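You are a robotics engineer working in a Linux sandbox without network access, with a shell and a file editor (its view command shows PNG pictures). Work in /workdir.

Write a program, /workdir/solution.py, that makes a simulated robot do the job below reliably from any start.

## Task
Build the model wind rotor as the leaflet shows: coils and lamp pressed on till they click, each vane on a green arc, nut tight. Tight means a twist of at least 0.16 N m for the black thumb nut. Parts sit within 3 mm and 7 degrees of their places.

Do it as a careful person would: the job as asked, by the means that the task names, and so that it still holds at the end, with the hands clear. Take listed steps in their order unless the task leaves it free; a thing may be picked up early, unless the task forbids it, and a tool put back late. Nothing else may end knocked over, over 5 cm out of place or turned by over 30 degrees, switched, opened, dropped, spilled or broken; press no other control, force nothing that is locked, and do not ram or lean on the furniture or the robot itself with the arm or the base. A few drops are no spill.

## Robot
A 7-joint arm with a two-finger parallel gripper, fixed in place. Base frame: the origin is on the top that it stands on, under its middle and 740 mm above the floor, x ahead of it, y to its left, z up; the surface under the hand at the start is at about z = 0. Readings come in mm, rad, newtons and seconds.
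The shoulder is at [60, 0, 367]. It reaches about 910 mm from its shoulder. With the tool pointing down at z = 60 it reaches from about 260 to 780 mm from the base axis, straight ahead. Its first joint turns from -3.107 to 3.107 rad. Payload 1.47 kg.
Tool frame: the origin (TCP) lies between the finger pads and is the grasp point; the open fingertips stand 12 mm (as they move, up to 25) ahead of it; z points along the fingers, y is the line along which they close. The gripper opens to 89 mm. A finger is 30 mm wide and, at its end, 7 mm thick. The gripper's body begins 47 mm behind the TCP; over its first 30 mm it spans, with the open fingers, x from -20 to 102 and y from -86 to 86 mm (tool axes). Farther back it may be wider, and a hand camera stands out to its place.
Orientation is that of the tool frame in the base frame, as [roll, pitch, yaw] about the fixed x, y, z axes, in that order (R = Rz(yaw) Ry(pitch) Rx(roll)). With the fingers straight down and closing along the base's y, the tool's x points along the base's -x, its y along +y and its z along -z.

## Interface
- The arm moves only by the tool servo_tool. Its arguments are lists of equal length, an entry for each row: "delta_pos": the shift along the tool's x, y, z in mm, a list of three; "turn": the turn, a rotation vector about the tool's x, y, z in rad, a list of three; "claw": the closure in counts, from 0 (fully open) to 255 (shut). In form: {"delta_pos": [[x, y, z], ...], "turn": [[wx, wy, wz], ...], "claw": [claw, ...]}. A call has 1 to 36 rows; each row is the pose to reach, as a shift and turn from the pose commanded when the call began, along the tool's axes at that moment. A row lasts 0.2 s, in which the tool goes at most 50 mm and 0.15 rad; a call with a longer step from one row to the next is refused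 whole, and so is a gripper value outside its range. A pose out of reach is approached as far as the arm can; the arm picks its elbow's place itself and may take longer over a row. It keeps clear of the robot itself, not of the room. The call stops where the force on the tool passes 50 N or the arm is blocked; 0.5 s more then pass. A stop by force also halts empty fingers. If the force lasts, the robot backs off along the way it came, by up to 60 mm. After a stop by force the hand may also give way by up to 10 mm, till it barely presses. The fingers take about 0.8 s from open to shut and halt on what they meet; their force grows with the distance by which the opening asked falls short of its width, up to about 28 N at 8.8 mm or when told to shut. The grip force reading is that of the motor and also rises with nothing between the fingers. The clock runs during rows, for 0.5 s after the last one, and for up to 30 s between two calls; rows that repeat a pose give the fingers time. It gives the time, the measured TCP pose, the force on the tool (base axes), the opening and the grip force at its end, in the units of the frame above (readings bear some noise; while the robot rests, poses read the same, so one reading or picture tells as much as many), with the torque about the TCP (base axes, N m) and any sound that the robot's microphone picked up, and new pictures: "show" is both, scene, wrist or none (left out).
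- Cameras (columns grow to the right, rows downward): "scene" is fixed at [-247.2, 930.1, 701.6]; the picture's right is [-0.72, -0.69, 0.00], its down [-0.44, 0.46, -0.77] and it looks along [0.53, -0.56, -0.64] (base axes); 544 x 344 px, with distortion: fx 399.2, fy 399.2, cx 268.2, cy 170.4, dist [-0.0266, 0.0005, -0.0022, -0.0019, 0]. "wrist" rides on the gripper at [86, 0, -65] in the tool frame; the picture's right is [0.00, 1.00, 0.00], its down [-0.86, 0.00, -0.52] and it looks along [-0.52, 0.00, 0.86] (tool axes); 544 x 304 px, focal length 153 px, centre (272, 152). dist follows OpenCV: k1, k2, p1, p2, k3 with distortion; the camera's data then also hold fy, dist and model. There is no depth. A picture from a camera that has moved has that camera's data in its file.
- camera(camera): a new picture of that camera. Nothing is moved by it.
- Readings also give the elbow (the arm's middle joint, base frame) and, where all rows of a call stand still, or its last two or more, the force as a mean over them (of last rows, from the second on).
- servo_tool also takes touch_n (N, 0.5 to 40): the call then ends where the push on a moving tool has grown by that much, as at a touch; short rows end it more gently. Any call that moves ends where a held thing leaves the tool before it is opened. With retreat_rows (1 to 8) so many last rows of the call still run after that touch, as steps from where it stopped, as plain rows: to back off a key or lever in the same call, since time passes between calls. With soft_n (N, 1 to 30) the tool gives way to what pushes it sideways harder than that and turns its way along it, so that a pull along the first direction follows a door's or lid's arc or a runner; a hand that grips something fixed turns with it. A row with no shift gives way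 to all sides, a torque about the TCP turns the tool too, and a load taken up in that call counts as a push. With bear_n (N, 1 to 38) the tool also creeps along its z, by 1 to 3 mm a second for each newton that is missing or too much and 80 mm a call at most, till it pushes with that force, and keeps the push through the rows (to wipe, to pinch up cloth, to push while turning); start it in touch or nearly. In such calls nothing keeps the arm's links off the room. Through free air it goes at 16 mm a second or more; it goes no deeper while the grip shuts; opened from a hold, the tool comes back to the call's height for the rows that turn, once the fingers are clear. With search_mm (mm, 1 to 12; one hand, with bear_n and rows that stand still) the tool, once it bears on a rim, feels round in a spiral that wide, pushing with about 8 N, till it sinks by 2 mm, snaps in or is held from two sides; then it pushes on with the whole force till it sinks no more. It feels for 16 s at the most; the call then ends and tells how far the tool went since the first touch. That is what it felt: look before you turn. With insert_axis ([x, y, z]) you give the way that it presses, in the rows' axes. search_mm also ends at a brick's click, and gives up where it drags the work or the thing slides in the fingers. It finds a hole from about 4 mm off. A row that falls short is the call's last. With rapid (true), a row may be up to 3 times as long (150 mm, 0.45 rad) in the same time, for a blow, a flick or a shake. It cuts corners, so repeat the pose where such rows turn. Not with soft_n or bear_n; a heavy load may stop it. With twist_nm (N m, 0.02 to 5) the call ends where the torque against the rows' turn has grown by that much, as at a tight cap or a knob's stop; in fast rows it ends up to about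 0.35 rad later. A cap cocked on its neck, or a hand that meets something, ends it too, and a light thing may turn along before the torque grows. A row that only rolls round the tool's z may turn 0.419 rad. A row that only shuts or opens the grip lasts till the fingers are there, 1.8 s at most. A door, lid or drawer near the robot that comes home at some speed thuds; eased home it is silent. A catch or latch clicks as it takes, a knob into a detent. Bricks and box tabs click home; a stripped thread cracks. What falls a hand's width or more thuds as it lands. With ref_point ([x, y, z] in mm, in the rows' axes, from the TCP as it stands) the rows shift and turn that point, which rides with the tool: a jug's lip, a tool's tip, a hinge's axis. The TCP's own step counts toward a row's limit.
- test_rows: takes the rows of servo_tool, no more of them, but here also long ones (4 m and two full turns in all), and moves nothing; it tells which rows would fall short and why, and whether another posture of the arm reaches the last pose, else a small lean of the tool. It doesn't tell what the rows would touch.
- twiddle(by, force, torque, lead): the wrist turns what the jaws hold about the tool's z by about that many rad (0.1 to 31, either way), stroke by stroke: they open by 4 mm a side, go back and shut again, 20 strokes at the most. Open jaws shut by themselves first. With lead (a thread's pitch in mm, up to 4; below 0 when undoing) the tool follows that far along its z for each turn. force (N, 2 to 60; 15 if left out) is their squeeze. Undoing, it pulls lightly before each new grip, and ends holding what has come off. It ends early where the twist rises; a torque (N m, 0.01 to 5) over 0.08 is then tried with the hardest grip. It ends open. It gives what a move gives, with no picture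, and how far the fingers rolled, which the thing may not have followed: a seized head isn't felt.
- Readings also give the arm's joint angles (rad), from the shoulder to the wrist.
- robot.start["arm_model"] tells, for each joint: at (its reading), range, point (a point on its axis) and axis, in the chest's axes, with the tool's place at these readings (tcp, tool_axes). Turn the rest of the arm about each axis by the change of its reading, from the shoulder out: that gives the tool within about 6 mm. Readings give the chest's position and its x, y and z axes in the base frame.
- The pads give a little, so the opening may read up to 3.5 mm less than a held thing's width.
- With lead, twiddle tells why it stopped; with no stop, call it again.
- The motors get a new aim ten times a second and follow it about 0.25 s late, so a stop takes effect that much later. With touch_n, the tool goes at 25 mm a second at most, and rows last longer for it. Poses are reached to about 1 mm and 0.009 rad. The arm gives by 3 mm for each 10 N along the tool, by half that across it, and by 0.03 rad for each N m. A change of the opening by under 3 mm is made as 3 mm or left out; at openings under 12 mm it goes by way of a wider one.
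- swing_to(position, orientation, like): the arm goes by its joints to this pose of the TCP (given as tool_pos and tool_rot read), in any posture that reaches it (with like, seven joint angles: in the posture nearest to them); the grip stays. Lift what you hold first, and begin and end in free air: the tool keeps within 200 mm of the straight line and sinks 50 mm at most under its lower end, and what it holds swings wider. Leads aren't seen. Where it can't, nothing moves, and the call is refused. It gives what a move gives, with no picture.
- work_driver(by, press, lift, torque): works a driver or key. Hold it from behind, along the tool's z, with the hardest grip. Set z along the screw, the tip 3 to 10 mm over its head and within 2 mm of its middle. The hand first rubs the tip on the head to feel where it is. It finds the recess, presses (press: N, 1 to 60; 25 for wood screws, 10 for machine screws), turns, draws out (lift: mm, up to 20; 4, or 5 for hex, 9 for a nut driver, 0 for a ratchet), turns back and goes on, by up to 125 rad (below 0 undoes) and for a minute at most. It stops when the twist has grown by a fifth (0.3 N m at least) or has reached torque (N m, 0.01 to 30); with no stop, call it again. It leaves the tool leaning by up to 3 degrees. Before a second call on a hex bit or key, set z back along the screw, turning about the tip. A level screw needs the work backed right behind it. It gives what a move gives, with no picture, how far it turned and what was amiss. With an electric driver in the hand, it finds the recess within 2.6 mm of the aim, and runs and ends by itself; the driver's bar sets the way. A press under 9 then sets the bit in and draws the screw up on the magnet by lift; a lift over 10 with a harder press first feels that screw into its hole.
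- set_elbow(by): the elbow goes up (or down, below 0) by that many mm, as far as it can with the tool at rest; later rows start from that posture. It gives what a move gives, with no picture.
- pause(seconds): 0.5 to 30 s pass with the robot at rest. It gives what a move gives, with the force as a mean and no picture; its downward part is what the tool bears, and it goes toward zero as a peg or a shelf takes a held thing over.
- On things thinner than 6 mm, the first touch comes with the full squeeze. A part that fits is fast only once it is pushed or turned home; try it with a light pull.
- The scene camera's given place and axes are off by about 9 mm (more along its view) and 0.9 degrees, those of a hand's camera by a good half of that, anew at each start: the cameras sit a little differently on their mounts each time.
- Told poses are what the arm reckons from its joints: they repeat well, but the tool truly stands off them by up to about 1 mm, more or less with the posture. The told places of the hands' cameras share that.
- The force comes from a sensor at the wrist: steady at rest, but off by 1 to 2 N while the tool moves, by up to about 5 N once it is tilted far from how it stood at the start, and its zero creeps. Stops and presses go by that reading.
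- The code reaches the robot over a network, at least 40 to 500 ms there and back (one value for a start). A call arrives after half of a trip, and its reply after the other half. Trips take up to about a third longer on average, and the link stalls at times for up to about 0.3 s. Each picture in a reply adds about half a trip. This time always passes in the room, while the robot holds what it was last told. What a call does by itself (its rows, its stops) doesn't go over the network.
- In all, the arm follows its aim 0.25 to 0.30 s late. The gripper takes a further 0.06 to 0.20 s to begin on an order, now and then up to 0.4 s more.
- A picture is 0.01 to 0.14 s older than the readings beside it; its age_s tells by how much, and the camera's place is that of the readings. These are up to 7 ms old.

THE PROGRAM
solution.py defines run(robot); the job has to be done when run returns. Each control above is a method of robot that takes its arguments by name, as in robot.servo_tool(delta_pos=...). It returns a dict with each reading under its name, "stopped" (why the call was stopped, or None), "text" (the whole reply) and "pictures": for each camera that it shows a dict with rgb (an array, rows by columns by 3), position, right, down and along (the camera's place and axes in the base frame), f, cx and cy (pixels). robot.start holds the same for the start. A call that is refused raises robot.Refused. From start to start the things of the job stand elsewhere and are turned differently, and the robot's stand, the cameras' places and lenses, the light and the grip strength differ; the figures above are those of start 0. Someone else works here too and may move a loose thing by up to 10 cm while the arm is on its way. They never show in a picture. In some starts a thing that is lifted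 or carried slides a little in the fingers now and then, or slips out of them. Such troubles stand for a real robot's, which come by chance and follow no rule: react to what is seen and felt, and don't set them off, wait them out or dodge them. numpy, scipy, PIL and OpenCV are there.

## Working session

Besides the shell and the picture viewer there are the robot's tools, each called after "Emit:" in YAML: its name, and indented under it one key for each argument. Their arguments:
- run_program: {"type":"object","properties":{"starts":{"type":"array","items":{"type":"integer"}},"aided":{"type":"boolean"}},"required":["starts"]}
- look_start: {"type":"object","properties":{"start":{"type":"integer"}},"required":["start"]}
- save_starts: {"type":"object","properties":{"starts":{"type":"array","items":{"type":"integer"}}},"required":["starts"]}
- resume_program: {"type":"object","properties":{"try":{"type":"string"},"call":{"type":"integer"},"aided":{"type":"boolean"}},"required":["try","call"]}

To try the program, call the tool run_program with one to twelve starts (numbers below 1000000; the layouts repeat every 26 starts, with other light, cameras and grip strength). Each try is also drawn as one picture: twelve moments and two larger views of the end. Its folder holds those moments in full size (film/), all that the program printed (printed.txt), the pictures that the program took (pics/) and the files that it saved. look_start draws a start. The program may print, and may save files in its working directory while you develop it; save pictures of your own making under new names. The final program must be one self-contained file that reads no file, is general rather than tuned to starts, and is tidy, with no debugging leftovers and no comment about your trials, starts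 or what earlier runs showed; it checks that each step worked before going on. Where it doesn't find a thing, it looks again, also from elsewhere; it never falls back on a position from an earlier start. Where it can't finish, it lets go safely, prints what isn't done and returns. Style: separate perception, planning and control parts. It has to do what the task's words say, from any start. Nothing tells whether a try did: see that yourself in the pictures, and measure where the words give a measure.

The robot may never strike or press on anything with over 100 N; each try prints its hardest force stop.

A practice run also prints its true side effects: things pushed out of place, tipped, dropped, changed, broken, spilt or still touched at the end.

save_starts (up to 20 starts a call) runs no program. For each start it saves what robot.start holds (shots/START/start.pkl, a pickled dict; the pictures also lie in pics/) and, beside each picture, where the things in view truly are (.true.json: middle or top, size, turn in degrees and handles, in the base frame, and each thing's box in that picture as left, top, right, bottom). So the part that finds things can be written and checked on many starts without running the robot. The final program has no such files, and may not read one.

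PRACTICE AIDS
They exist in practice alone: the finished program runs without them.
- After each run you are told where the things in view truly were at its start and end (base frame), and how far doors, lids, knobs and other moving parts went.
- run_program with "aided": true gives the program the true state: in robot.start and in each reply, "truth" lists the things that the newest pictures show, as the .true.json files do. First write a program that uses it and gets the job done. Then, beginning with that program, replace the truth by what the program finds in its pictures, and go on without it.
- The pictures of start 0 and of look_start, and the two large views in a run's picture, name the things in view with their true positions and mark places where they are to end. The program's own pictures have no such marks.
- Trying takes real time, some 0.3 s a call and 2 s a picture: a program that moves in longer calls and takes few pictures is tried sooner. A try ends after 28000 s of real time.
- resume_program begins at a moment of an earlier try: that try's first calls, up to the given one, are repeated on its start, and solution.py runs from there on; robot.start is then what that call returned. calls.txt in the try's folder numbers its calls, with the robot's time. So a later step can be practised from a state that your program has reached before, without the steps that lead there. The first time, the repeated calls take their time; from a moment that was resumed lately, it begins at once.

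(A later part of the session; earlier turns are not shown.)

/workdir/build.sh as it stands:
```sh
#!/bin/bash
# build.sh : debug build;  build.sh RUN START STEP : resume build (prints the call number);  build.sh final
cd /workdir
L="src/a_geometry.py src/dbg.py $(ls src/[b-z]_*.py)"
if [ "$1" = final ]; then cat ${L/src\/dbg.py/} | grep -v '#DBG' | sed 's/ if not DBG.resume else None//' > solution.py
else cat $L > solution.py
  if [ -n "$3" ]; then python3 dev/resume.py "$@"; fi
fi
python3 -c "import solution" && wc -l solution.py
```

```bash
cd /workdir && cat src/e_worker.py
```

```text
MOST_MOVE = 110  # how far someone else may move a thing
LOOKALIKES = {COIL: NUT, NUT: COIL, LAMP: BEARING, BEARING: LAMP}
VANE_PROBES = [flat_pose((x, y, 0), twist * DEG) for x, y, twist in sorted(
    itertools.product((0, 1.5, -1.5), (0, 1.5, -1.5, 3, -3), (0, 4, -4, 8, -8)), key=lambda off: norm(np.divide(off, (0.6, 1.1, 3.3))))[:17]]
PLATE_PROBES = [spin(EZ * twist * DEG) for twist in (0, 1.2, -1.2, 2.4, -2.4, 3.6, -3.6)]


class Load(Thing):
    """A part in the hand, posed in the tool's frame, with its grip and the goal it was taken for."""

    def __init__(self, shape, pose, grip, goal):
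        super().__init__(shape, pose)
        self.as_taken, self.grip, self.goal = pose, grip, goal


class Worker:
    """The skills that the job is made of: going, looking, taking and putting."""

    def __init__(self, robot):
        self.arm, self.scene = Arm(robot), Scene()
        self.load, self.last_seen = None, {}
        self.camera = Camera(robot.start["pictures"]["wrist"], self.arm.pose) if not DBG.resume else None

    # ---- going

    def glide(self, goal):
        """Goes straight to the pose, feeling its way where the room is tight."""
        arm = self.arm
        way = steps(arm.aim, goal, 15, 0.1) if max(np.divide(difference(arm.aim, goal), (1, 0.01))) > 1 else []
        for roomy, poses in itertools.groupby(way, lambda pose: self.scene.is_free([pose], arm.opening, self.load, 14)):
            *_, last = poses
            if not (arm.follow([last], 120) if roomy else arm.feel(last, 7)):
                DBG.say('STOPPED', roomy, place_of(arm.pose), arm.pose[:3, 0], arm.pose[:3, 2], place_of(goal), arm.force, DBG.nearest(self.scene, arm.pose, arm.opening, self.load))  #DBG
                raise Setback("the arm was stopped on its way")

    def go(self, goal):
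        """Goes to the pose, and tells whether there was a way."""
        arm = self.arm
        shift, turn = difference(arm.aim, goal)
        way = steps(arm.aim, goal, 15, 0.1)
        if shift < 100 and turn < 0.7 and self.scene.is_free(way, arm.opening, self.load, 6) and arm.reaches(way):
            self.glide(goal)
            return True
        route = self.scene.route(arm.aim, goal, arm.opening, self.load)
        if route is None:
            DBG.say('no route', place_of(goal), DBG.why(self.scene, arm.aim, goal, arm.opening, self.load))  #DBG
            return False
        way_out, legs, (corner, _) = route
        for pose in way_out:
            self.glide(pose)
        if not all(arm.cross(leg) for leg in legs) or not arm.reaches([corner, goal]):
            return False
        self.glide(corner)
        self.glide(goal)
        return True

    def back_off(self):
        """Goes back the way the tool came, till it has some room."""
        arm = self.arm
        for pose in [shifted(arm.pose, EZ * 12)] + arm.trail[::-1] + [make_pose(at_height(place_of(arm.trail[0]), CEILING), arm.trail[0])]:
            if pose[2, 3] > arm.pose[2, 3] - 1:
                arm.feel(pose, 12)
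                if self.scene.is_free([arm.pose], arm.opening, self.load, 6):
                    return

    # ---- looking

    def view(self):
        """A new view, in which the base, whose shaft the arm must keep clear of, is where it is thought to be."""
        scene, view = self.scene, View(self.camera, self.arm.picture(), self.arm.opening)
        for base in scene.all(BASE):
            motion = track(base, [view], scene.all(STAND, LEAFLET) + scene.built(DISC, WHITE_PLATE) + self.held_in([view]), MOST_MOVE)
            if motion is not None:
                scene.drag(base, motion)
                raise Surprise("the base has been moved")
        return view

    def held_in(self, views):
        return [Thing(self.load.shape, view.tool @ self.load.pose) for view in views if self.load]

    def look(self, point, height, count, offset=45):
        """Views of the point from different sides."""
        views = []
        for least in [80 * DEG] * count + [25 * DEG] * count:
            for pose in viewpoints(point, height, offset, self.arm.joints) if len(views) < count else ():
                if (all(difference(pose, view.tool)[1] > least for view in views)
                        and self.scene.is_free([pose], self.arm.opening, self.load, ROUTE_MARGIN + 2) and self.go(pose)):
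                    views.append(self.view())
                    break
        if not views and point[2] + height < 270:
            return self.look(point, height + 50, count, offset)
        if not views:
            raise Setback("there is no place to look from")
        return views

    def sweep(self):
        """Views of the whole table from high up."""
        arm, views = self.arm, []
        side, here = math.copysign(math.pi / 2, -arm.joints[6]), azimuth(place_of(arm.pose) - SHOULDER)

        def post(angle):
            return tool_down(at_height(SHOULDER + heading(angle) * (420 if angle > 1.4 else 380), 290), angle + side)

        if arm.pose[2, 3] > 250 and not self.scene.all(BASE):
            arm.cross([post(here)])
        for angle in np.arange(100, -126, -25)[::1 if here > -0.2 else -1] * DEG:
            if self.go(post(angle)):
                views.append(self.view())
        return views

    def forget(self, thing):
        self.scene.things.remove(thing)
        self.last_seen[thing.shape] = thing.middle

    def inspect(self, thing):
        """Looks closely at a loose thing, corrects what is known of it, and tells whether it is what it seemed."""
        scene, supposed = self.scene, thing.shape
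        DBG.tag = 'inspect'  #DBG
        views, others = self.look(thing.top - EZ * 6, 60, 2), scene.screens(thing)
        for board in scene.all(VANE_BOARD, DISC_BOARD):
            if thing.gap(board, 30) < 30:
                self.refit(board, board, views)
        standing = thing.pose if thing.upright else make_pose(at_height(thing.middle, scene.floor(thing.middle)))
        guesses = [thing, Thing(LOOKALIKES[supposed], standing)] if supposed in LOOKALIKES else [thing]
        score, seen = max((close_fit(guess, views, others) for guess in guesses), key=lambda found: found[0])
        DBG.say('inspect', thing.shape.name, '->', seen.shape.name, score, seen.middle, seen.middle - thing.middle, 'level' if seen.level else '', DBG.error(seen))  #DBG
        DBG.note(thing=seen.pose, shape=seen.shape.name)  #DBG
        if score < 0.33 or norm(seen.middle - thing.middle) > 40:
            self.forget(thing)
            return False
        if seen.shape is not supposed and len(scene.all(seen.shape)) == 1:
            for other in scene.loose(seen.shape):
                other.shape, other.views = supposed, []
        thing.shape, thing.pose, thing.views = seen.shape, seen.pose, views
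        scene.rest(thing)
        self.check_round(thing.middle, 90, views, thing)
        return seen.shape is supposed

    def check_round(self, point, radius, views, spared=None):
        """Corrects the poses of the loose parts and the vanes round a point, and finds vanes that have moved."""
        scene = self.scene
        for thing in scene.loose(*GRIPS) + scene.built(VANE):
            others = scene.screens(thing)
            clear = [view for view in views if view.shows(thing.points, others).mean() > 0.6]
            if clear and thing is not spared and apart(thing.middle, point) < radius:
                score, seen = settle(thing.shape, [thing.pose], clear, FLAT if thing.level else FREE, others)
                if score < .5 or norm(seen.middle - thing.middle) > 3: DBG.say('round', thing.shape.name, len(clear), score, seen.middle - thing.middle, DBG.error(seen))  #DBG
                thing.views = []
                if score < 0.25 or thing.shape is VANE and not thing.upright and (score < 0.4 or norm(seen.middle - thing.middle) > 7):
                    self.forget(thing)
                elif len(clear) > 1 and score > 0.45 and not thing.carrier:
                    thing.pose = seen.pose
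                    scene.rest(thing)
        take_stock(views, scene, 4 * [VANE])

    def refit(self, thing, mark, views):
        """Follows a thing that may have been nudged, by the edges of a mark that moves with it."""
        others = self.scene.screens(thing) + self.held_in(views)
        seen = Thing(mark.shape, mark.pose)
        fit([seen], views, FLAT * [0.2, 0.2, 1, 1, 1, 0.02 if mark.shape is VANE_HOLES else 0.2], (6, 4, 3, 2, 1.5), others)
        score = credit(seen, views, others)
        DBG.say('refit', mark.shape.name, credit(mark, views, others), score, seen.middle - mark.middle, wrap(yaw_of(seen.pose) - yaw_of(mark.pose)) / DEG, DBG.error(seen))  #DBG
        if score > max(0.45, credit(mark, views, others) + 0.04 * min(3, norm(seen.middle - mark.middle))):
            self.scene.shift(thing, seen.pose @ inverse(mark.pose))

    # ---- taking and putting

    def take(self, grasp, goal):
        """Takes a thing up, and tells whether the arm could get there."""
        arm, thing, grip, others = self.arm, grasp.thing, grasp.grip, self.scene.screens(grasp.thing)
        arm.open_to(grasp.opening)
        if not self.go(grasp.above(45)) or not arm.reaches([grasp.pose]):
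            return False
        DBG.tag = 'pre'  #DBG
        view = self.view()
        fit([thing], thing.views + [view], FLAT if thing.level else FREE, (3, 2, 1.5), others)
        DBG.say('pre', agreement(thing, view, others), DBG.error(thing), arm.joints, 'cost', grasp.cost, grip.cost)  #DBG
        DBG.note(thing=thing.pose, shape=thing.shape.name)  #DBG
        unseen = agreement(thing, view, others) < 0.2 and view.shows(thing.points, others).mean() > 0.5
        if unseen or track(thing, [view], others, 24) is not None:
            thing.views = []
            raise Surprise(f"the {thing.shape.name} is no longer where it was")
        pose = grasp.pose
        arm.trim(grasp.above(40))
        if not (arm.feel(grasp.above(4), 3) and arm.feel(grasp.above(0 if thing.upright else -2), 3, 8)):
            DBG.say('touched', place_of(arm.pose) - place_of(pose), arm.force)  #DBG
            if arm.pose[2, 3] - pose[2, 3] > 3.5:
                raise Setback(f"the fingers met something on their way to the {thing.shape.name}")
            arm.move(shifted(arm.pose, EZ * 0.7))
        off = inverse(arm.pose) @ pose
        arm.open_to(0)
        DBG.say('gripped', arm.opening, place_of(off), arm.force)  #DBG
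        if not grip.width - 4.5 < arm.opening < grasp.opening - PLAY + 2.5:
            arm.open_to(max(grasp.opening, arm.opening + PLAY))
            raise Setback(f"the fingers missed the {thing.shape.name}")
        self.scene.things.remove(thing)
        for neighbour in others:
            neighbour.views = []
        held = make_pose(place_of(off) * [1, 0, 1], rotation(rotvec(off) * EY)) @ inverse(grip.pose)
        self.load, arm.holds = Load(thing.shape, held, grip, goal), grip.width
        self.lift()
        return True

    def lift(self):
        """Raises the load till it is clear of what it lay on or sat round."""
        arm = self.arm
        ends = column(arm.aim, range(25, 200, 10))
        end = next((pose for pose in ends if self.scene.room(Thing(self.load.shape, pose @ self.load.pose), 4) >= 4), ends[0])
        if not arm.feel(end, 15):
            raise Setback(f"the {self.load.shape.name} didn't come up")

    def check_load(self, views, may_tip):
        """Corrects the load's pose if the views show that it has slid in the fingers."""
        others = self.scene.screens(self.held_in(views)[0])
        self.load.pose = held_pose(self.load, views, others, may_tip and self.load.shape.size > 30)

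    def bring(self, goal):
        """Carries the load to just above where it meets the goal, and returns the pose at which it is to end."""
        arm, anchor = self.arm, goal.anchor
        for _, seat in itertools.islice(goal.ranked(self.scene, self.load, arm.holds + PLAY), 6):
            end = anchor.pose @ seat @ inverse(self.load.pose)
            if self.go(shifted(end, EZ * (goal.rise + 10))):
                DBG.tag = 'over'  #DBG
                view = self.view()
                self.check_load([view], self.load.grip not in TOP_GRIPS)  # a vane that hangs straight down doesn't tip
                if anchor.shape.edges:
                    self.refit(anchor, Thing(VANE_HOLES, anchor.pose @ seat) if anchor.shape is VANE_BOARD else anchor, [view])
                descent = column(anchor.pose @ seat @ inverse(self.load.pose), np.linspace(goal.rise, goal.drop, 6))
                if self.scene.is_free(descent, arm.opening, None, 0.1) and arm.reaches(descent):
                    self.hover(anchor.pose @ seat, goal.rise + 4)
                    return anchor.pose @ seat
                DBG.say('descent not free', [DBG.nearest(self.scene, p, arm.opening) for p in descent])  #DBG
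        raise Setback(f"there is no way to the {self.load.shape.name}'s place")

    def hover(self, target, height):
        self.arm.trim(shifted(target, EZ * height) @ inverse(self.load.pose))

    def height_over(self, target):
        return (self.arm.pose @ self.load.pose)[2, 3] - target[2, 3]

    def sink(self, target, height, force):
        """Lowers the load to that high above the target, and tells whether it got there untouched."""
        arm = self.arm
        free = arm.feel(shifted(arm.aim, EZ * (height - self.height_over(target))), force)
        DBG.say('sink', height, free, place_of(arm.pose @ self.load.pose) - place_of(target), arm.force)  #DBG
        return free

    def enter(self, target, height, leeway, twists=(0, 0)):
        """Lowers the load to that height, give or take the leeway; where it is held up, feels for the way."""
        for twist in twists:
            if twist:
                self.hover(target @ spin(EZ * twist * DEG), self.height_over(target) + 3)
            before = math.inf
            while self.height_over(target) < before - 6:
                before = self.height_over(target)
                self.sink(target, height - 1.5, 3)
                if self.height_over(target) > height + leeway:
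                    self.arm.search(6, 4)
                    DBG.say('search', place_of(self.arm.pose @ self.load.pose) - place_of(target), self.arm.force)  #DBG
                if self.height_over(target) <= height + leeway:
                    return
        raise Setback(f"the {self.load.shape.name} didn't go on")

    def plug(self, target, offsets):
        """Sets the load down at one offset from the target after another, and tells whether the pins went home."""
        def probe(offset):
            if heights:
                self.arm.feel(shifted(self.arm.aim, EZ * (PIN_LENGTH + 2)), 8)
                self.hover(target @ offset, self.height_over(target))
            for force in 3, 7:
                if self.height_over(target) > 1.2:
                    self.sink(target, -2, force)
            return self.height_over(target)

        heights = []
        for offset in offsets:
            heights.append(probe(offset))
            home = max(2.4, np.median(heights) - 3.8 if len(heights) > 2 else 0)
            if heights[-1] < home or min(heights) < home and probe(offsets[np.argmin(heights)]) < home:
                return True
        return False

    def release(self, pose, ease=0.8):
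        """Lets go of the load, which is to come to rest at this pose, and rises clear of it."""
        arm, thing = self.arm, Thing(self.load.shape, pose)
        arm.send([shifted(arm.pose, EZ * ease)])
        opening, arm.holds, self.load = arm.holds + PLAY, 0, None
        self.scene.things.append(thing)
        arm.open_to(opening)
        self.rise_from(thing)
        return thing

    def rise_from(self, thing):
        arm = self.arm
        tips = carry(arm.pose, [(x, 0, finger_tip(arm.opening)) for x in (15, -15)])[:, 2].min()
        if not arm.feel(shifted(arm.aim, EZ * max(10, thing.top[2] - tips + 10)), 7):
            raise Setback("the fingers caught on something")

    def put(self, goal):
        """Puts the load on one of the goal's seats, and returns it as a thing of the scene."""
        def astray():
            return at_height(place_of(self.arm.pose @ self.load.pose) - place_of(target), 0)

        target, shape = self.bring(goal), self.load.shape
        if goal.anchor is self.scene.table:
            self.sink(target, -8, 3)
        elif shape is WHITE_PLATE:
            self.enter(target, 25, 8)
            self.hover(target, self.height_over(target))
            self.enter(target, 0, 6, (0, 1.5, -1.5, 3, -3))
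        elif shape is GREEN_PLATE:
            self.enter(target, PIN_LENGTH + 6, 4)
            if not self.plug(shifted(target, astray()), PLATE_PROBES):
                raise Setback("the green plate didn't go on the vanes' pins")
        elif shape is not VANE:
            self.enter(target, goal.drop, 2.7 if goal.rise < 20 else 7)
        elif not self.plug(target, VANE_PROBES):
            if goal.anchor.shape is not VANE_BOARD:
                raise Setback("the vane didn't go into the plate")
            self.hover(target, PIN_LENGTH + 3)
            self.enter(target, 0, 2.7, [0])
            self.scene.drag(goal.anchor, make_pose(astray()))
            target = shifted(target, astray())
        return self.release(target)

    def pull(self, thing):
        """Slides a thing to a handier place under the shut fingers, and tells whether there was a way to."""
        arm = self.arm
        for pose, shift in pulls(self.scene, thing):
            arm.open_to(0)
            if self.go(shifted(pose, EZ * 15)) and arm.reaches([pose, shifted(pose, shift)]):
                DBG.say('pull', place_of(pose), pose[:3, 2], shift)  #DBG
                arm.feel(shifted(pose, -EZ * 22), 3)
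                start = shifted(arm.pose, -EZ * 2)
                arm.send([start])
                DBG.say('pressing', place_of(arm.pose) - place_of(pose), arm.force)  #DBG
                arm.feel(shifted(start, shift), 15)
                DBG.say('pulled', place_of(arm.pose) - place_of(pose), arm.force)  #DBG
                thing.pose, thing.views = shifted(thing.pose, at_height(place_of(arm.pose) - place_of(start), 0)), []
                self.rise_from(thing)
                return True
        return False

    def press(self, thing):
        """Presses the thing down with shut fingers till it clicks."""
        arm, top = self.arm, shifted(thing.pose, EZ * (thing.shape.height + 2))
        poses = [(finger.cost, top @ turn @ finger.pose) for finger in PRESSING for turn in turns(24)]
        options = best_first(poses, lambda pose: 0.3 * difference(arm.pose, pose)[1] + effort(self.scene, column(pose, (-3, 15)), 0, [thing]))
        arm.open_to(0)
        for pose in itertools.islice(options, 6):
            if self.go(shifted(pose, EZ * 8)) and arm.reaches([shifted(pose, -EZ * 15)]):
                break
        else:
            raise Setback(f"there is no way to press the {thing.shape.name}")
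        arm.trim(shifted(pose, EZ * 4))
        rest = arm.force
        arm.feel(shifted(pose, -EZ * 5), 3)
        while not arm.clicks and arm.force[2] - rest[2] < 42 and arm.pose[2, 3] > pose[2, 3] - 6:
            sideways = 0.7 * (place_of(pose) - place_of(arm.pose)) + 0.1 * (arm.force - rest)
            if not arm.send([shifted(arm.aim, at_height(sideways, -1.5))]):
                break
        DBG.say('press', place_of(arm.pose) - place_of(pose), arm.force - rest, pose[2, 2])  #DBG
        arm.move(shifted(pose, EZ * 15), 50)
        if not arm.clicks:
            raise Setback(f"the {thing.shape.name} didn't click")
```

```bash
cd /workdir && cat src/f_task.py
```

```text
# ======================================================================================
# The job
# ======================================================================================

FURNITURE = [VANE_BOARD, DISC_BOARD, BASE]
KIT = [GREEN_PLATE, WHITE_PLATE, DISC, LAMP, BEARING, NUT, COLLAR, TUBE] + 4 * [VANE, COIL]
SEATS = {BEARING: 22, DISC: 43, WHITE_PLATE: 51, TUBE: 71, GREEN_PLATE: 143, COLLAR: 161, NUT: 170}
ORDER = [LAMP, COIL, BEARING, DISC, WHITE_PLATE, TUBE, VANE, GREEN_PLATE, COLLAR, NUT]
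ATTEMPTS = 12
THREAD_START, PITCH, NUT_STROKE, TWIST = 8, 1.25, 2.0, 0.23  # mm above the nut's seat, mm, rad, N m


class Job(Worker):
    """The leaflet's steps."""

    tight = False

    @property
    def base(self):
        return self.scene.all(BASE)[0]

    # ---- finding the parts

    def map_table(self, views, wanted):
        scene = Scene()
        take_stock(views, scene, FURNITURE)
        if len(scene.all(*FURNITURE)) < len(FURNITURE):
            raise Setback("the base and the boards weren't found")
        vane_board, disc_board = scene.all(VANE_BOARD) + scene.all(DISC_BOARD)
        if vane_board.pose[:3, 0] @ disc_board.pose[:3, 0] < 0:
            disc_board.pose = disc_board.pose @ spin(EZ * math.pi)
        leaflet = find_leaflet(views, scene)
        scene.things += [leaflet, Thing(BACKDROP, leaflet.pose)]
        take_stock(views, scene, wanted)
        self.scene = scene

    def survey(self):
        """Finds everything on the table, and how the camera truly sits on the hand."""
        DBG.tag = 'sweep'  #DBG
        views = [self.view()] + self.sweep()
        take_white(views, [self.scene.stand])
        self.map_table(views, [GREEN_PLATE, WHITE_PLATE])
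        marks, screens = self.scene.all(GREEN_PLATE, WHITE_PLATE, BASE), self.scene.all(STAND, LEAFLET)
        fit(marks, views, FLAT, (6, 5, 4, 3, 2), screens, calibrate=True)
        self.map_table(views, KIT)
        DBG.say('stock', self.camera.error, DBG.stock[-8:])  #DBG
        if not self.scene.all(GREEN_PLATE):
            raise Setback("the green plate wasn't found")
        DBG.tag = 'green'  #DBG
        plate = self.scene.all(GREEN_PLATE)[0]
        close = self.look(plate.top, 110, 1, -20) + self.look(plate.top, 50, 3)
        if not calibrate(plate, best_views(plate, views, screens, 5), close, self.scene.screens(plate)):
            raise Setback("the views of the green plate don't agree")
        DBG.tag = 'base'  #DBG
        self.map_table(views, KIT)
        close = self.look(at_height(self.base.middle, 80), 150, 3)
        fit([self.base], close, FLAT, (5, 4, 3, 2, 1.5), screens)
        face_base(self.base, close)
        if credit(self.base, close, screens) < 0.35:
            raise Setback("the views of the base don't agree")
        for thing in self.scene.all(*KIT):
            self.scene.rest(thing)
        DBG.say('base', place_of(self.base.pose), yaw_of(self.base.pose) / DEG, credit(self.base, close), DBG.error(self.base))  #DBG
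        if not any(self.inspect(tube) for tube in self.scene.all(TUBE)):
            self.last_seen[TUBE] = self.scene.all(DISC_BOARD)[0].middle
            self.locate(TUBE, self.on_shaft(TUBE))

    def locate(self, shape, goal):
        """Looks for a missing part: where it was last seen, over the whole table, and closely round the furniture."""
        places = [self.last_seen[shape]] if shape in self.last_seen else []
        refuted = []
        for place in places + [None] + [thing.middle for thing in self.scene.all(*FURNITURE)]:
            if len(self.scene.all(shape)) + bool(self.load and self.load.shape is shape) >= KIT.count(shape):
                break
            DBG.tag = 'again'  #DBG
            views = self.sweep() if place is None else self.look(at_height(place, 10), 160, 3, 40)
            for thing in candidates(views, self.scene, shape, goal)[:3]:
                if sum(norm(thing.middle - point) < 12 for point in refuted) < 2:
                    self.scene.things.append(thing)
                    if self.inspect(thing):
                        return [thing]
                    refuted.append(thing.middle)
        return self.scene.loose(shape)

    def refresh(self, point):
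        """Looks again at what is round a point and in the hand, and corrects what is known of it."""
        scene = self.scene
        DBG.tag = 'refresh'  #DBG
        views = self.look(at_height(point, 10), 160, 2, 40)
        for thing in scene.all(*FURNITURE) + (scene.built(WHITE_PLATE) or scene.built(DISC)):
            if apart(thing.middle, point) < thing.shape.size + 120:
                if thing.carrier:
                    scene.shift(thing, rotor_turn([thing] + scene.built(VANE), views, scene.built(TUBE, GREEN_PLATE)))
                elif (motion := track(thing, views, scene.screens(thing), MOST_MOVE)) is not None:
                    scene.drag(thing, motion)
                self.refit(thing, thing, views)
        if self.load:
            self.load.pose = self.load.as_taken
            self.check_load(views, True)
        else:
            self.check_round(point, 150, views)

    def uncover(self, shape):
        """Takes up a vane under which a small part may lie hidden, and tells whether one could be taken."""
        def room_under(vane):
            return vane.middle[2] + 10 * vane.pose[2, 1] - self.scene.floor(vane.middle)

        for vane in sorted(self.scene.loose(VANE), key=room_under, reverse=True):
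            if shape.size < 30 and not vane.upright and self.pick_to_move([vane]):
                self.last_seen[shape] = vane.middle
                return True
        return False

    # ---- getting a part into the hand

    def pick(self, things, grips, goal, most_skew):
        """Takes whichever of the things is best brought to the goal, and tells whether one could be taken."""
        things = list(things)
        while things:
            options = grasps(self.scene, things, grips, goal, most_skew)
            best = next(options, None)
            if not best:
                return False
            thing = best.thing
            if not thing.views:
                if not self.inspect(thing):
                    self.locate(things[0].shape, goal)
                    raise Surprise("a part was not where it had been")
                continue
            same = (grasp for grasp in options if grasp.thing is thing)
            if any(self.take(grasp, goal) for grasp in itertools.chain([best], itertools.islice(same, 4))):
                return True
            things.remove(thing)
        return False

    def fetch(self, shape, goal):
        """Takes up a part for the goal; if it can't be brought there as it lies, it is first stood up or moved."""
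        for _ in range(9):
            if self.load and self.load.goal.anchor is goal.anchor:
                return
            if self.load:
                self.put(self.load.goal)
            things = self.scene.loose(shape) or self.locate(shape, goal)
            if not things:
                if not self.uncover(shape):
                    raise Setback(f"the {shape.name} wasn't found")
            elif not (self.pick(things, GRIPS[shape], goal, 13) or self.pick_to_move(things)
                      or [self.inspect(thing) for thing in things if thing in self.scene.things and not thing.views]
                      or self.make_room(things)):
                break
        raise Setback(f"the {shape.name} can't be taken")

    def pick_to_move(self, things):
        return any(self.pick(*detour) for detour in detours(self.scene, things))

    def make_room(self, things):
        """Takes up a neighbour of the things to put it aside, or slides one of them; tells whether that could be done."""
        gaps = {other: min(thing.gap(other, 70) for thing in things) for other in self.scene.loose(*KIT) if other not in things}
        low = [thing for thing in things if thing.top[2] - thing.points[:, 2].min() < 45 and not self.scene.covers(thing)]
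        return (any(self.pick_to_move([other]) for other in sorted(gaps, key=gaps.get) if gaps[other] < 70)
                or any(self.pull(thing) for thing in sorted(low, key=lambda thing: remoteness(thing.middle))))

    def set_down(self, failures=0):
        """Stands the load on a free place; failing that, lays it there or lets it go as low as it gets."""
        held = Thing(self.load.shape, self.arm.pose @ self.load.pose)
        ways = detours(self.scene, [held, Thing(held.shape, lying_poses(held.shape)[0])])
        for _, _, goal, _ in itertools.islice(ways, failures, None):
            if any(goal.ranked(self.scene, self.load, self.arm.holds + PLAY)):
                return self.put(goal)
        spot = place_of(free_spots(self.scene, held.middle)[0])
        any(self.go(pose) for pose in itertools.islice(viewpoints(spot, 110, 0, self.arm.joints), 5))
        self.arm.feel(shifted(self.arm.aim, -EZ * self.arm.aim[2, 3]), 3)
        return self.release(self.arm.pose @ self.load.pose)

    def recover(self, setback, failures):
        """Gets the hand free after a setback, and finds out how things stand."""
        arm, spot = self.arm, place_of(self.arm.pose)
        dropped = self.load if not arm.holds else None
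        if dropped:
            self.load, self.last_seen[dropped.shape] = None, spot
            arm.open_to(GRIPS[dropped.shape][0].width + PLAY)
        elif not isinstance(setback, Surprise):
            self.scene.mishaps.append(arm.pose)
        self.view()
        self.back_off()
        self.refresh(spot)
        if self.load and failures > 1:
            self.set_down(failures - 2)
        if dropped:
            self.locate(dropped.shape, dropped.goal)

    # ---- the steps

    def clear_site(self):
        """Moves aside the parts that could no longer be taken once the rotor stands."""
        if self.load:
            self.set_down()
        for thing in self.scene.loose(TUBE, VANE, COLLAR, NUT):
            later = Scene()
            later.things = self.scene.all(TABLE, STAND, BACKDROP, *FURNITURE) + [Thing(ROTOR, self.base.pose)]
            if apart(thing.middle, self.base.middle) < 260 and thing in self.scene.things:
                if not any(any(grasps(later, *detour)) for detour in detours(later, [thing])) and self.pick_to_move([thing]):
                    self.put(self.load.goal)

    def install(self, shape, goal):
        """Brings a part to the goal, unless one has come down there already, and returns it."""
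        for thing in self.scene.loose(shape) if not self.load else ():
            if goal.seat_of(thing) is not None and (thing.views or self.inspect(thing)) and goal.seat_of(thing) is not None:
                return thing
        self.fetch(shape, goal)
        return self.put(goal)

    def goal_for(self, shape):
        if shape in (LAMP, COIL):
            return self.on_pin(([LAMP_PIN] + COIL_PINS)[len(self.scene.built(LAMP, COIL))])
        return self.on_arcs() if shape is VANE else self.on_shaft(shape)

    def on_pin(self, pin):
        return Goal(self.base, [make_pose(pin) @ turn for turn in turns(24)], PIN_TOP - BASE_TOP, 6)

    def on_shaft(self, shape):
        below = {WHITE_PLATE: DISC, GREEN_PLATE: WHITE_PLATE, COLLAR: GREEN_PLATE, NUT: GREEN_PLATE}.get(shape)
        anchor = self.scene.built(below)[0] if below else self.base
        seats = [make_pose(EZ * (SEATS[shape] - anchor.pose[2, 3])) @ turn for turn in turns(4 if shape in (WHITE_PLATE, GREEN_PLATE) else 24)]
        return Goal(anchor, seats, SHAFT_TOP - SEATS[shape], 15 if shape is BEARING else 0)

    def on_arcs(self):
        plate = self.scene.built(WHITE_PLATE)[0]
        seats = [turn @ make_pose((SLOT, 0, PLATE + VANE_END)) for turn in turns(4)]
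        free = [seat for seat in seats if all(apart(place_of(plate.pose @ seat), vane.middle) > 20 for vane in self.scene.built(VANE))]
        return Goal(plate, free, PIN_LENGTH)

    def clip_on(self, shape, goal):
        part = self.install(shape, goal)
        if not self.arm.clicks:
            self.press(part)
        part.carrier, self.arm.clicks = goal.anchor, 0

    def stack(self, shape, goal):
        """Puts a part on the rotor, and looks whether it has come to sit in its place."""
        part, scene = self.install(shape, goal), self.scene
        DBG.tag = 'review'  #DBG
        views, others = self.look(at_height(self.base.middle, 80), 140, 2), scene.screens(part)
        part.carrier = goal.anchor
        for thing in dict.fromkeys([self.base, goal.anchor]):
            self.refit(thing, thing, views)
        seen = Thing(shape, part.pose)
        fit([seen], views, [0.5, 0.5, 10, 1e-4, 1e-4, 0.5], (5, 4, 3, 2, 1.5), others)
        DBG.note(thing=seen.pose, shape=shape.name)  #DBG
        DBG.say('review', credit(seen, views, others), seen.middle - part.middle, wrap(yaw_of(seen.pose) - yaw_of(part.pose)) / DEG, DBG.error(part))  #DBG
        if credit(seen, views, others) < 0.3 or goal.seat_of(seen) is None:
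            part.carrier, part.pose, part.views = None, seen.pose, []
            raise Setback(f"the {shape.name} doesn't sit in its place")
        part.pose = make_pose(at_height(place_of(seen.pose), goal.seat_of(seen)[2, 3]), seen.pose)
        if shape is VANE:
            self.check_round(self.base.middle, 80, views, part)

    def start_nut(self, shape, goal):
        """Turns the nut onto its thread under a light press, and tries it with a light pull."""
        arm = self.arm
        self.fetch(shape, goal)
        target = self.bring(goal)
        for share in 0.5, 1:
            arm.roll(share * (-NUT_STROKE - arm.joints[6]))
        self.hover(make_pose(place_of(target), arm.pose @ self.load.pose), goal.rise + 4)
        self.enter(target, THREAD_START, 3.5)
        for _ in range(2):
            arm.roll(NUT_STROKE, bear_n=5, twist_nm=0.15)
        pose = arm.pose @ self.load.pose
        arm.feel(shifted(arm.pose, EZ * 5), 3, 8)
        DBG.say('started', place_of(pose) - place_of(target), self.height_over(target), arm.force, arm.joints[6])  #DBG
        if self.height_over(pose) > 2.5:
            raise Setback("the nut didn't take the thread")
        self.release(pose, 0).carrier = goal.anchor

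    def tighten(self):
        """Spins the nut down till it takes the twist."""
        arm, nut, grip = self.arm, self.scene.built(NUT)[0], GRIPS[NUT][0]
        arm.claw = None
        arm.open_to(grip.width + PLAY)
        options = sorted(all_grasps(nut, [grip], 0), key=lambda grasp: difference(arm.pose, grasp.pose)[1])
        grasp = next((grasp for grasp in options if posture(grasp.pose) is not None and self.go(grasp.above(25))), None)
        if not grasp or not arm.feel(grasp.pose, 3):
            raise Setback("the fingers didn't get round the nut")
        while not self.tight:
            way = nut.pose[2, 3] - SEATS[NUT] + 3
            if way < 0.3:
                raise Setback("the nut turns without getting tight")
            arm.act("twiddle", by=min(31, 2 * math.pi * way / PITCH), force=15, torque=TWIST, lead=PITCH)
            nut.pose = flat_pose(place_of(arm.pose @ inverse(grip.pose)))
            DBG.say('twiddled', place_of(nut.pose), arm.force, arm.opening)  #DBG
            self.tight = "torque asked" in (arm.reply["stopped"] or "") and nut.pose[2, 3] < SEATS[NUT] + 3
            if not self.tight and (arm.reply["stopped"] or arm.reply["fingers rolled"] < 1):
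                raise Setback("the nut didn't run down its thread")
        self.rise_from(nut)

    def lacking(self):
        """The parts that are still to be built in, in the leaflet's order."""
        return [shape for shape in ORDER for _ in range(KIT.count(shape) - len(self.scene.built(shape)))]

    def add_next(self):
        shape = self.lacking()[0]
        {LAMP: self.clip_on, COIL: self.clip_on, NUT: self.start_nut}.get(shape, self.stack)(shape, self.goal_for(shape))

    def build(self):
        if DBG.restore(self): self.survey = self.clear_site = lambda: 0  #DBG
        DBG.checkpoint(self, -1, 'survey')  #DBG
        self.persist(self.survey)
        DBG.checkpoint(self, 0, 'clear')  #DBG
        self.persist(self.clear_site)
        if DBG.trial: return DBG.trial(self)  #DBG
        for _ in range(2 * len(KIT)):
            if self.lacking():
                DBG.checkpoint(self, 17 - len(self.lacking()), self.lacking()[0].name)  #DBG
                self.persist(self.add_next)
        if not self.lacking():
            self.persist(self.tighten)

    def withdraw(self):
        """Puts down what the hand still holds, and raises it."""
        if self.load:
            self.set_down()
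        if not any(self.go(arm_chain(high_posture(self.arm.joints, radius))[1]) for radius in (300, 380, 460)):
            self.back_off()

    def persist(self, work):
        """Does a piece of work, and tries again after setbacks."""
        setback, failures = None, 0
        for _ in range(ATTEMPTS):
            try:
                if setback and self.scene.all(BASE):
                    self.recover(setback, failures)
                work()
                self.scene.mishaps.clear()
                return
            except (Setback, self.arm.robot.Refused) as error:
                DBG.say('SETBACK', error)  #DBG
                setback, failures = error, failures + 1 if self.arm.holds else 0
        raise Setback(setback)


def run(robot):
    job = Job(robot)
    for work in job.build, functools.partial(job.persist, job.withdraw):
        try:
            work()
        except Setback as setback:
            print("Giving up:", setback)
        finally: DBG.checkpoint(job, 17, 'end'); DBG.save()  #DBG
    lacking = ", ".join(shape.name for shape in job.lacking())
    print(f"Not built in: {lacking}." if lacking else "The rotor is built." if job.tight else "The nut isn't tight.")
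```

```bash
cd /workdir && ./build.sh && cp -r src src_v4 && df -h . | tail -1 && du -sh runs
```

```text
2329 solution.py
/dev/vda        252G  4.7G   77G   6% /
3.3G	runs
```

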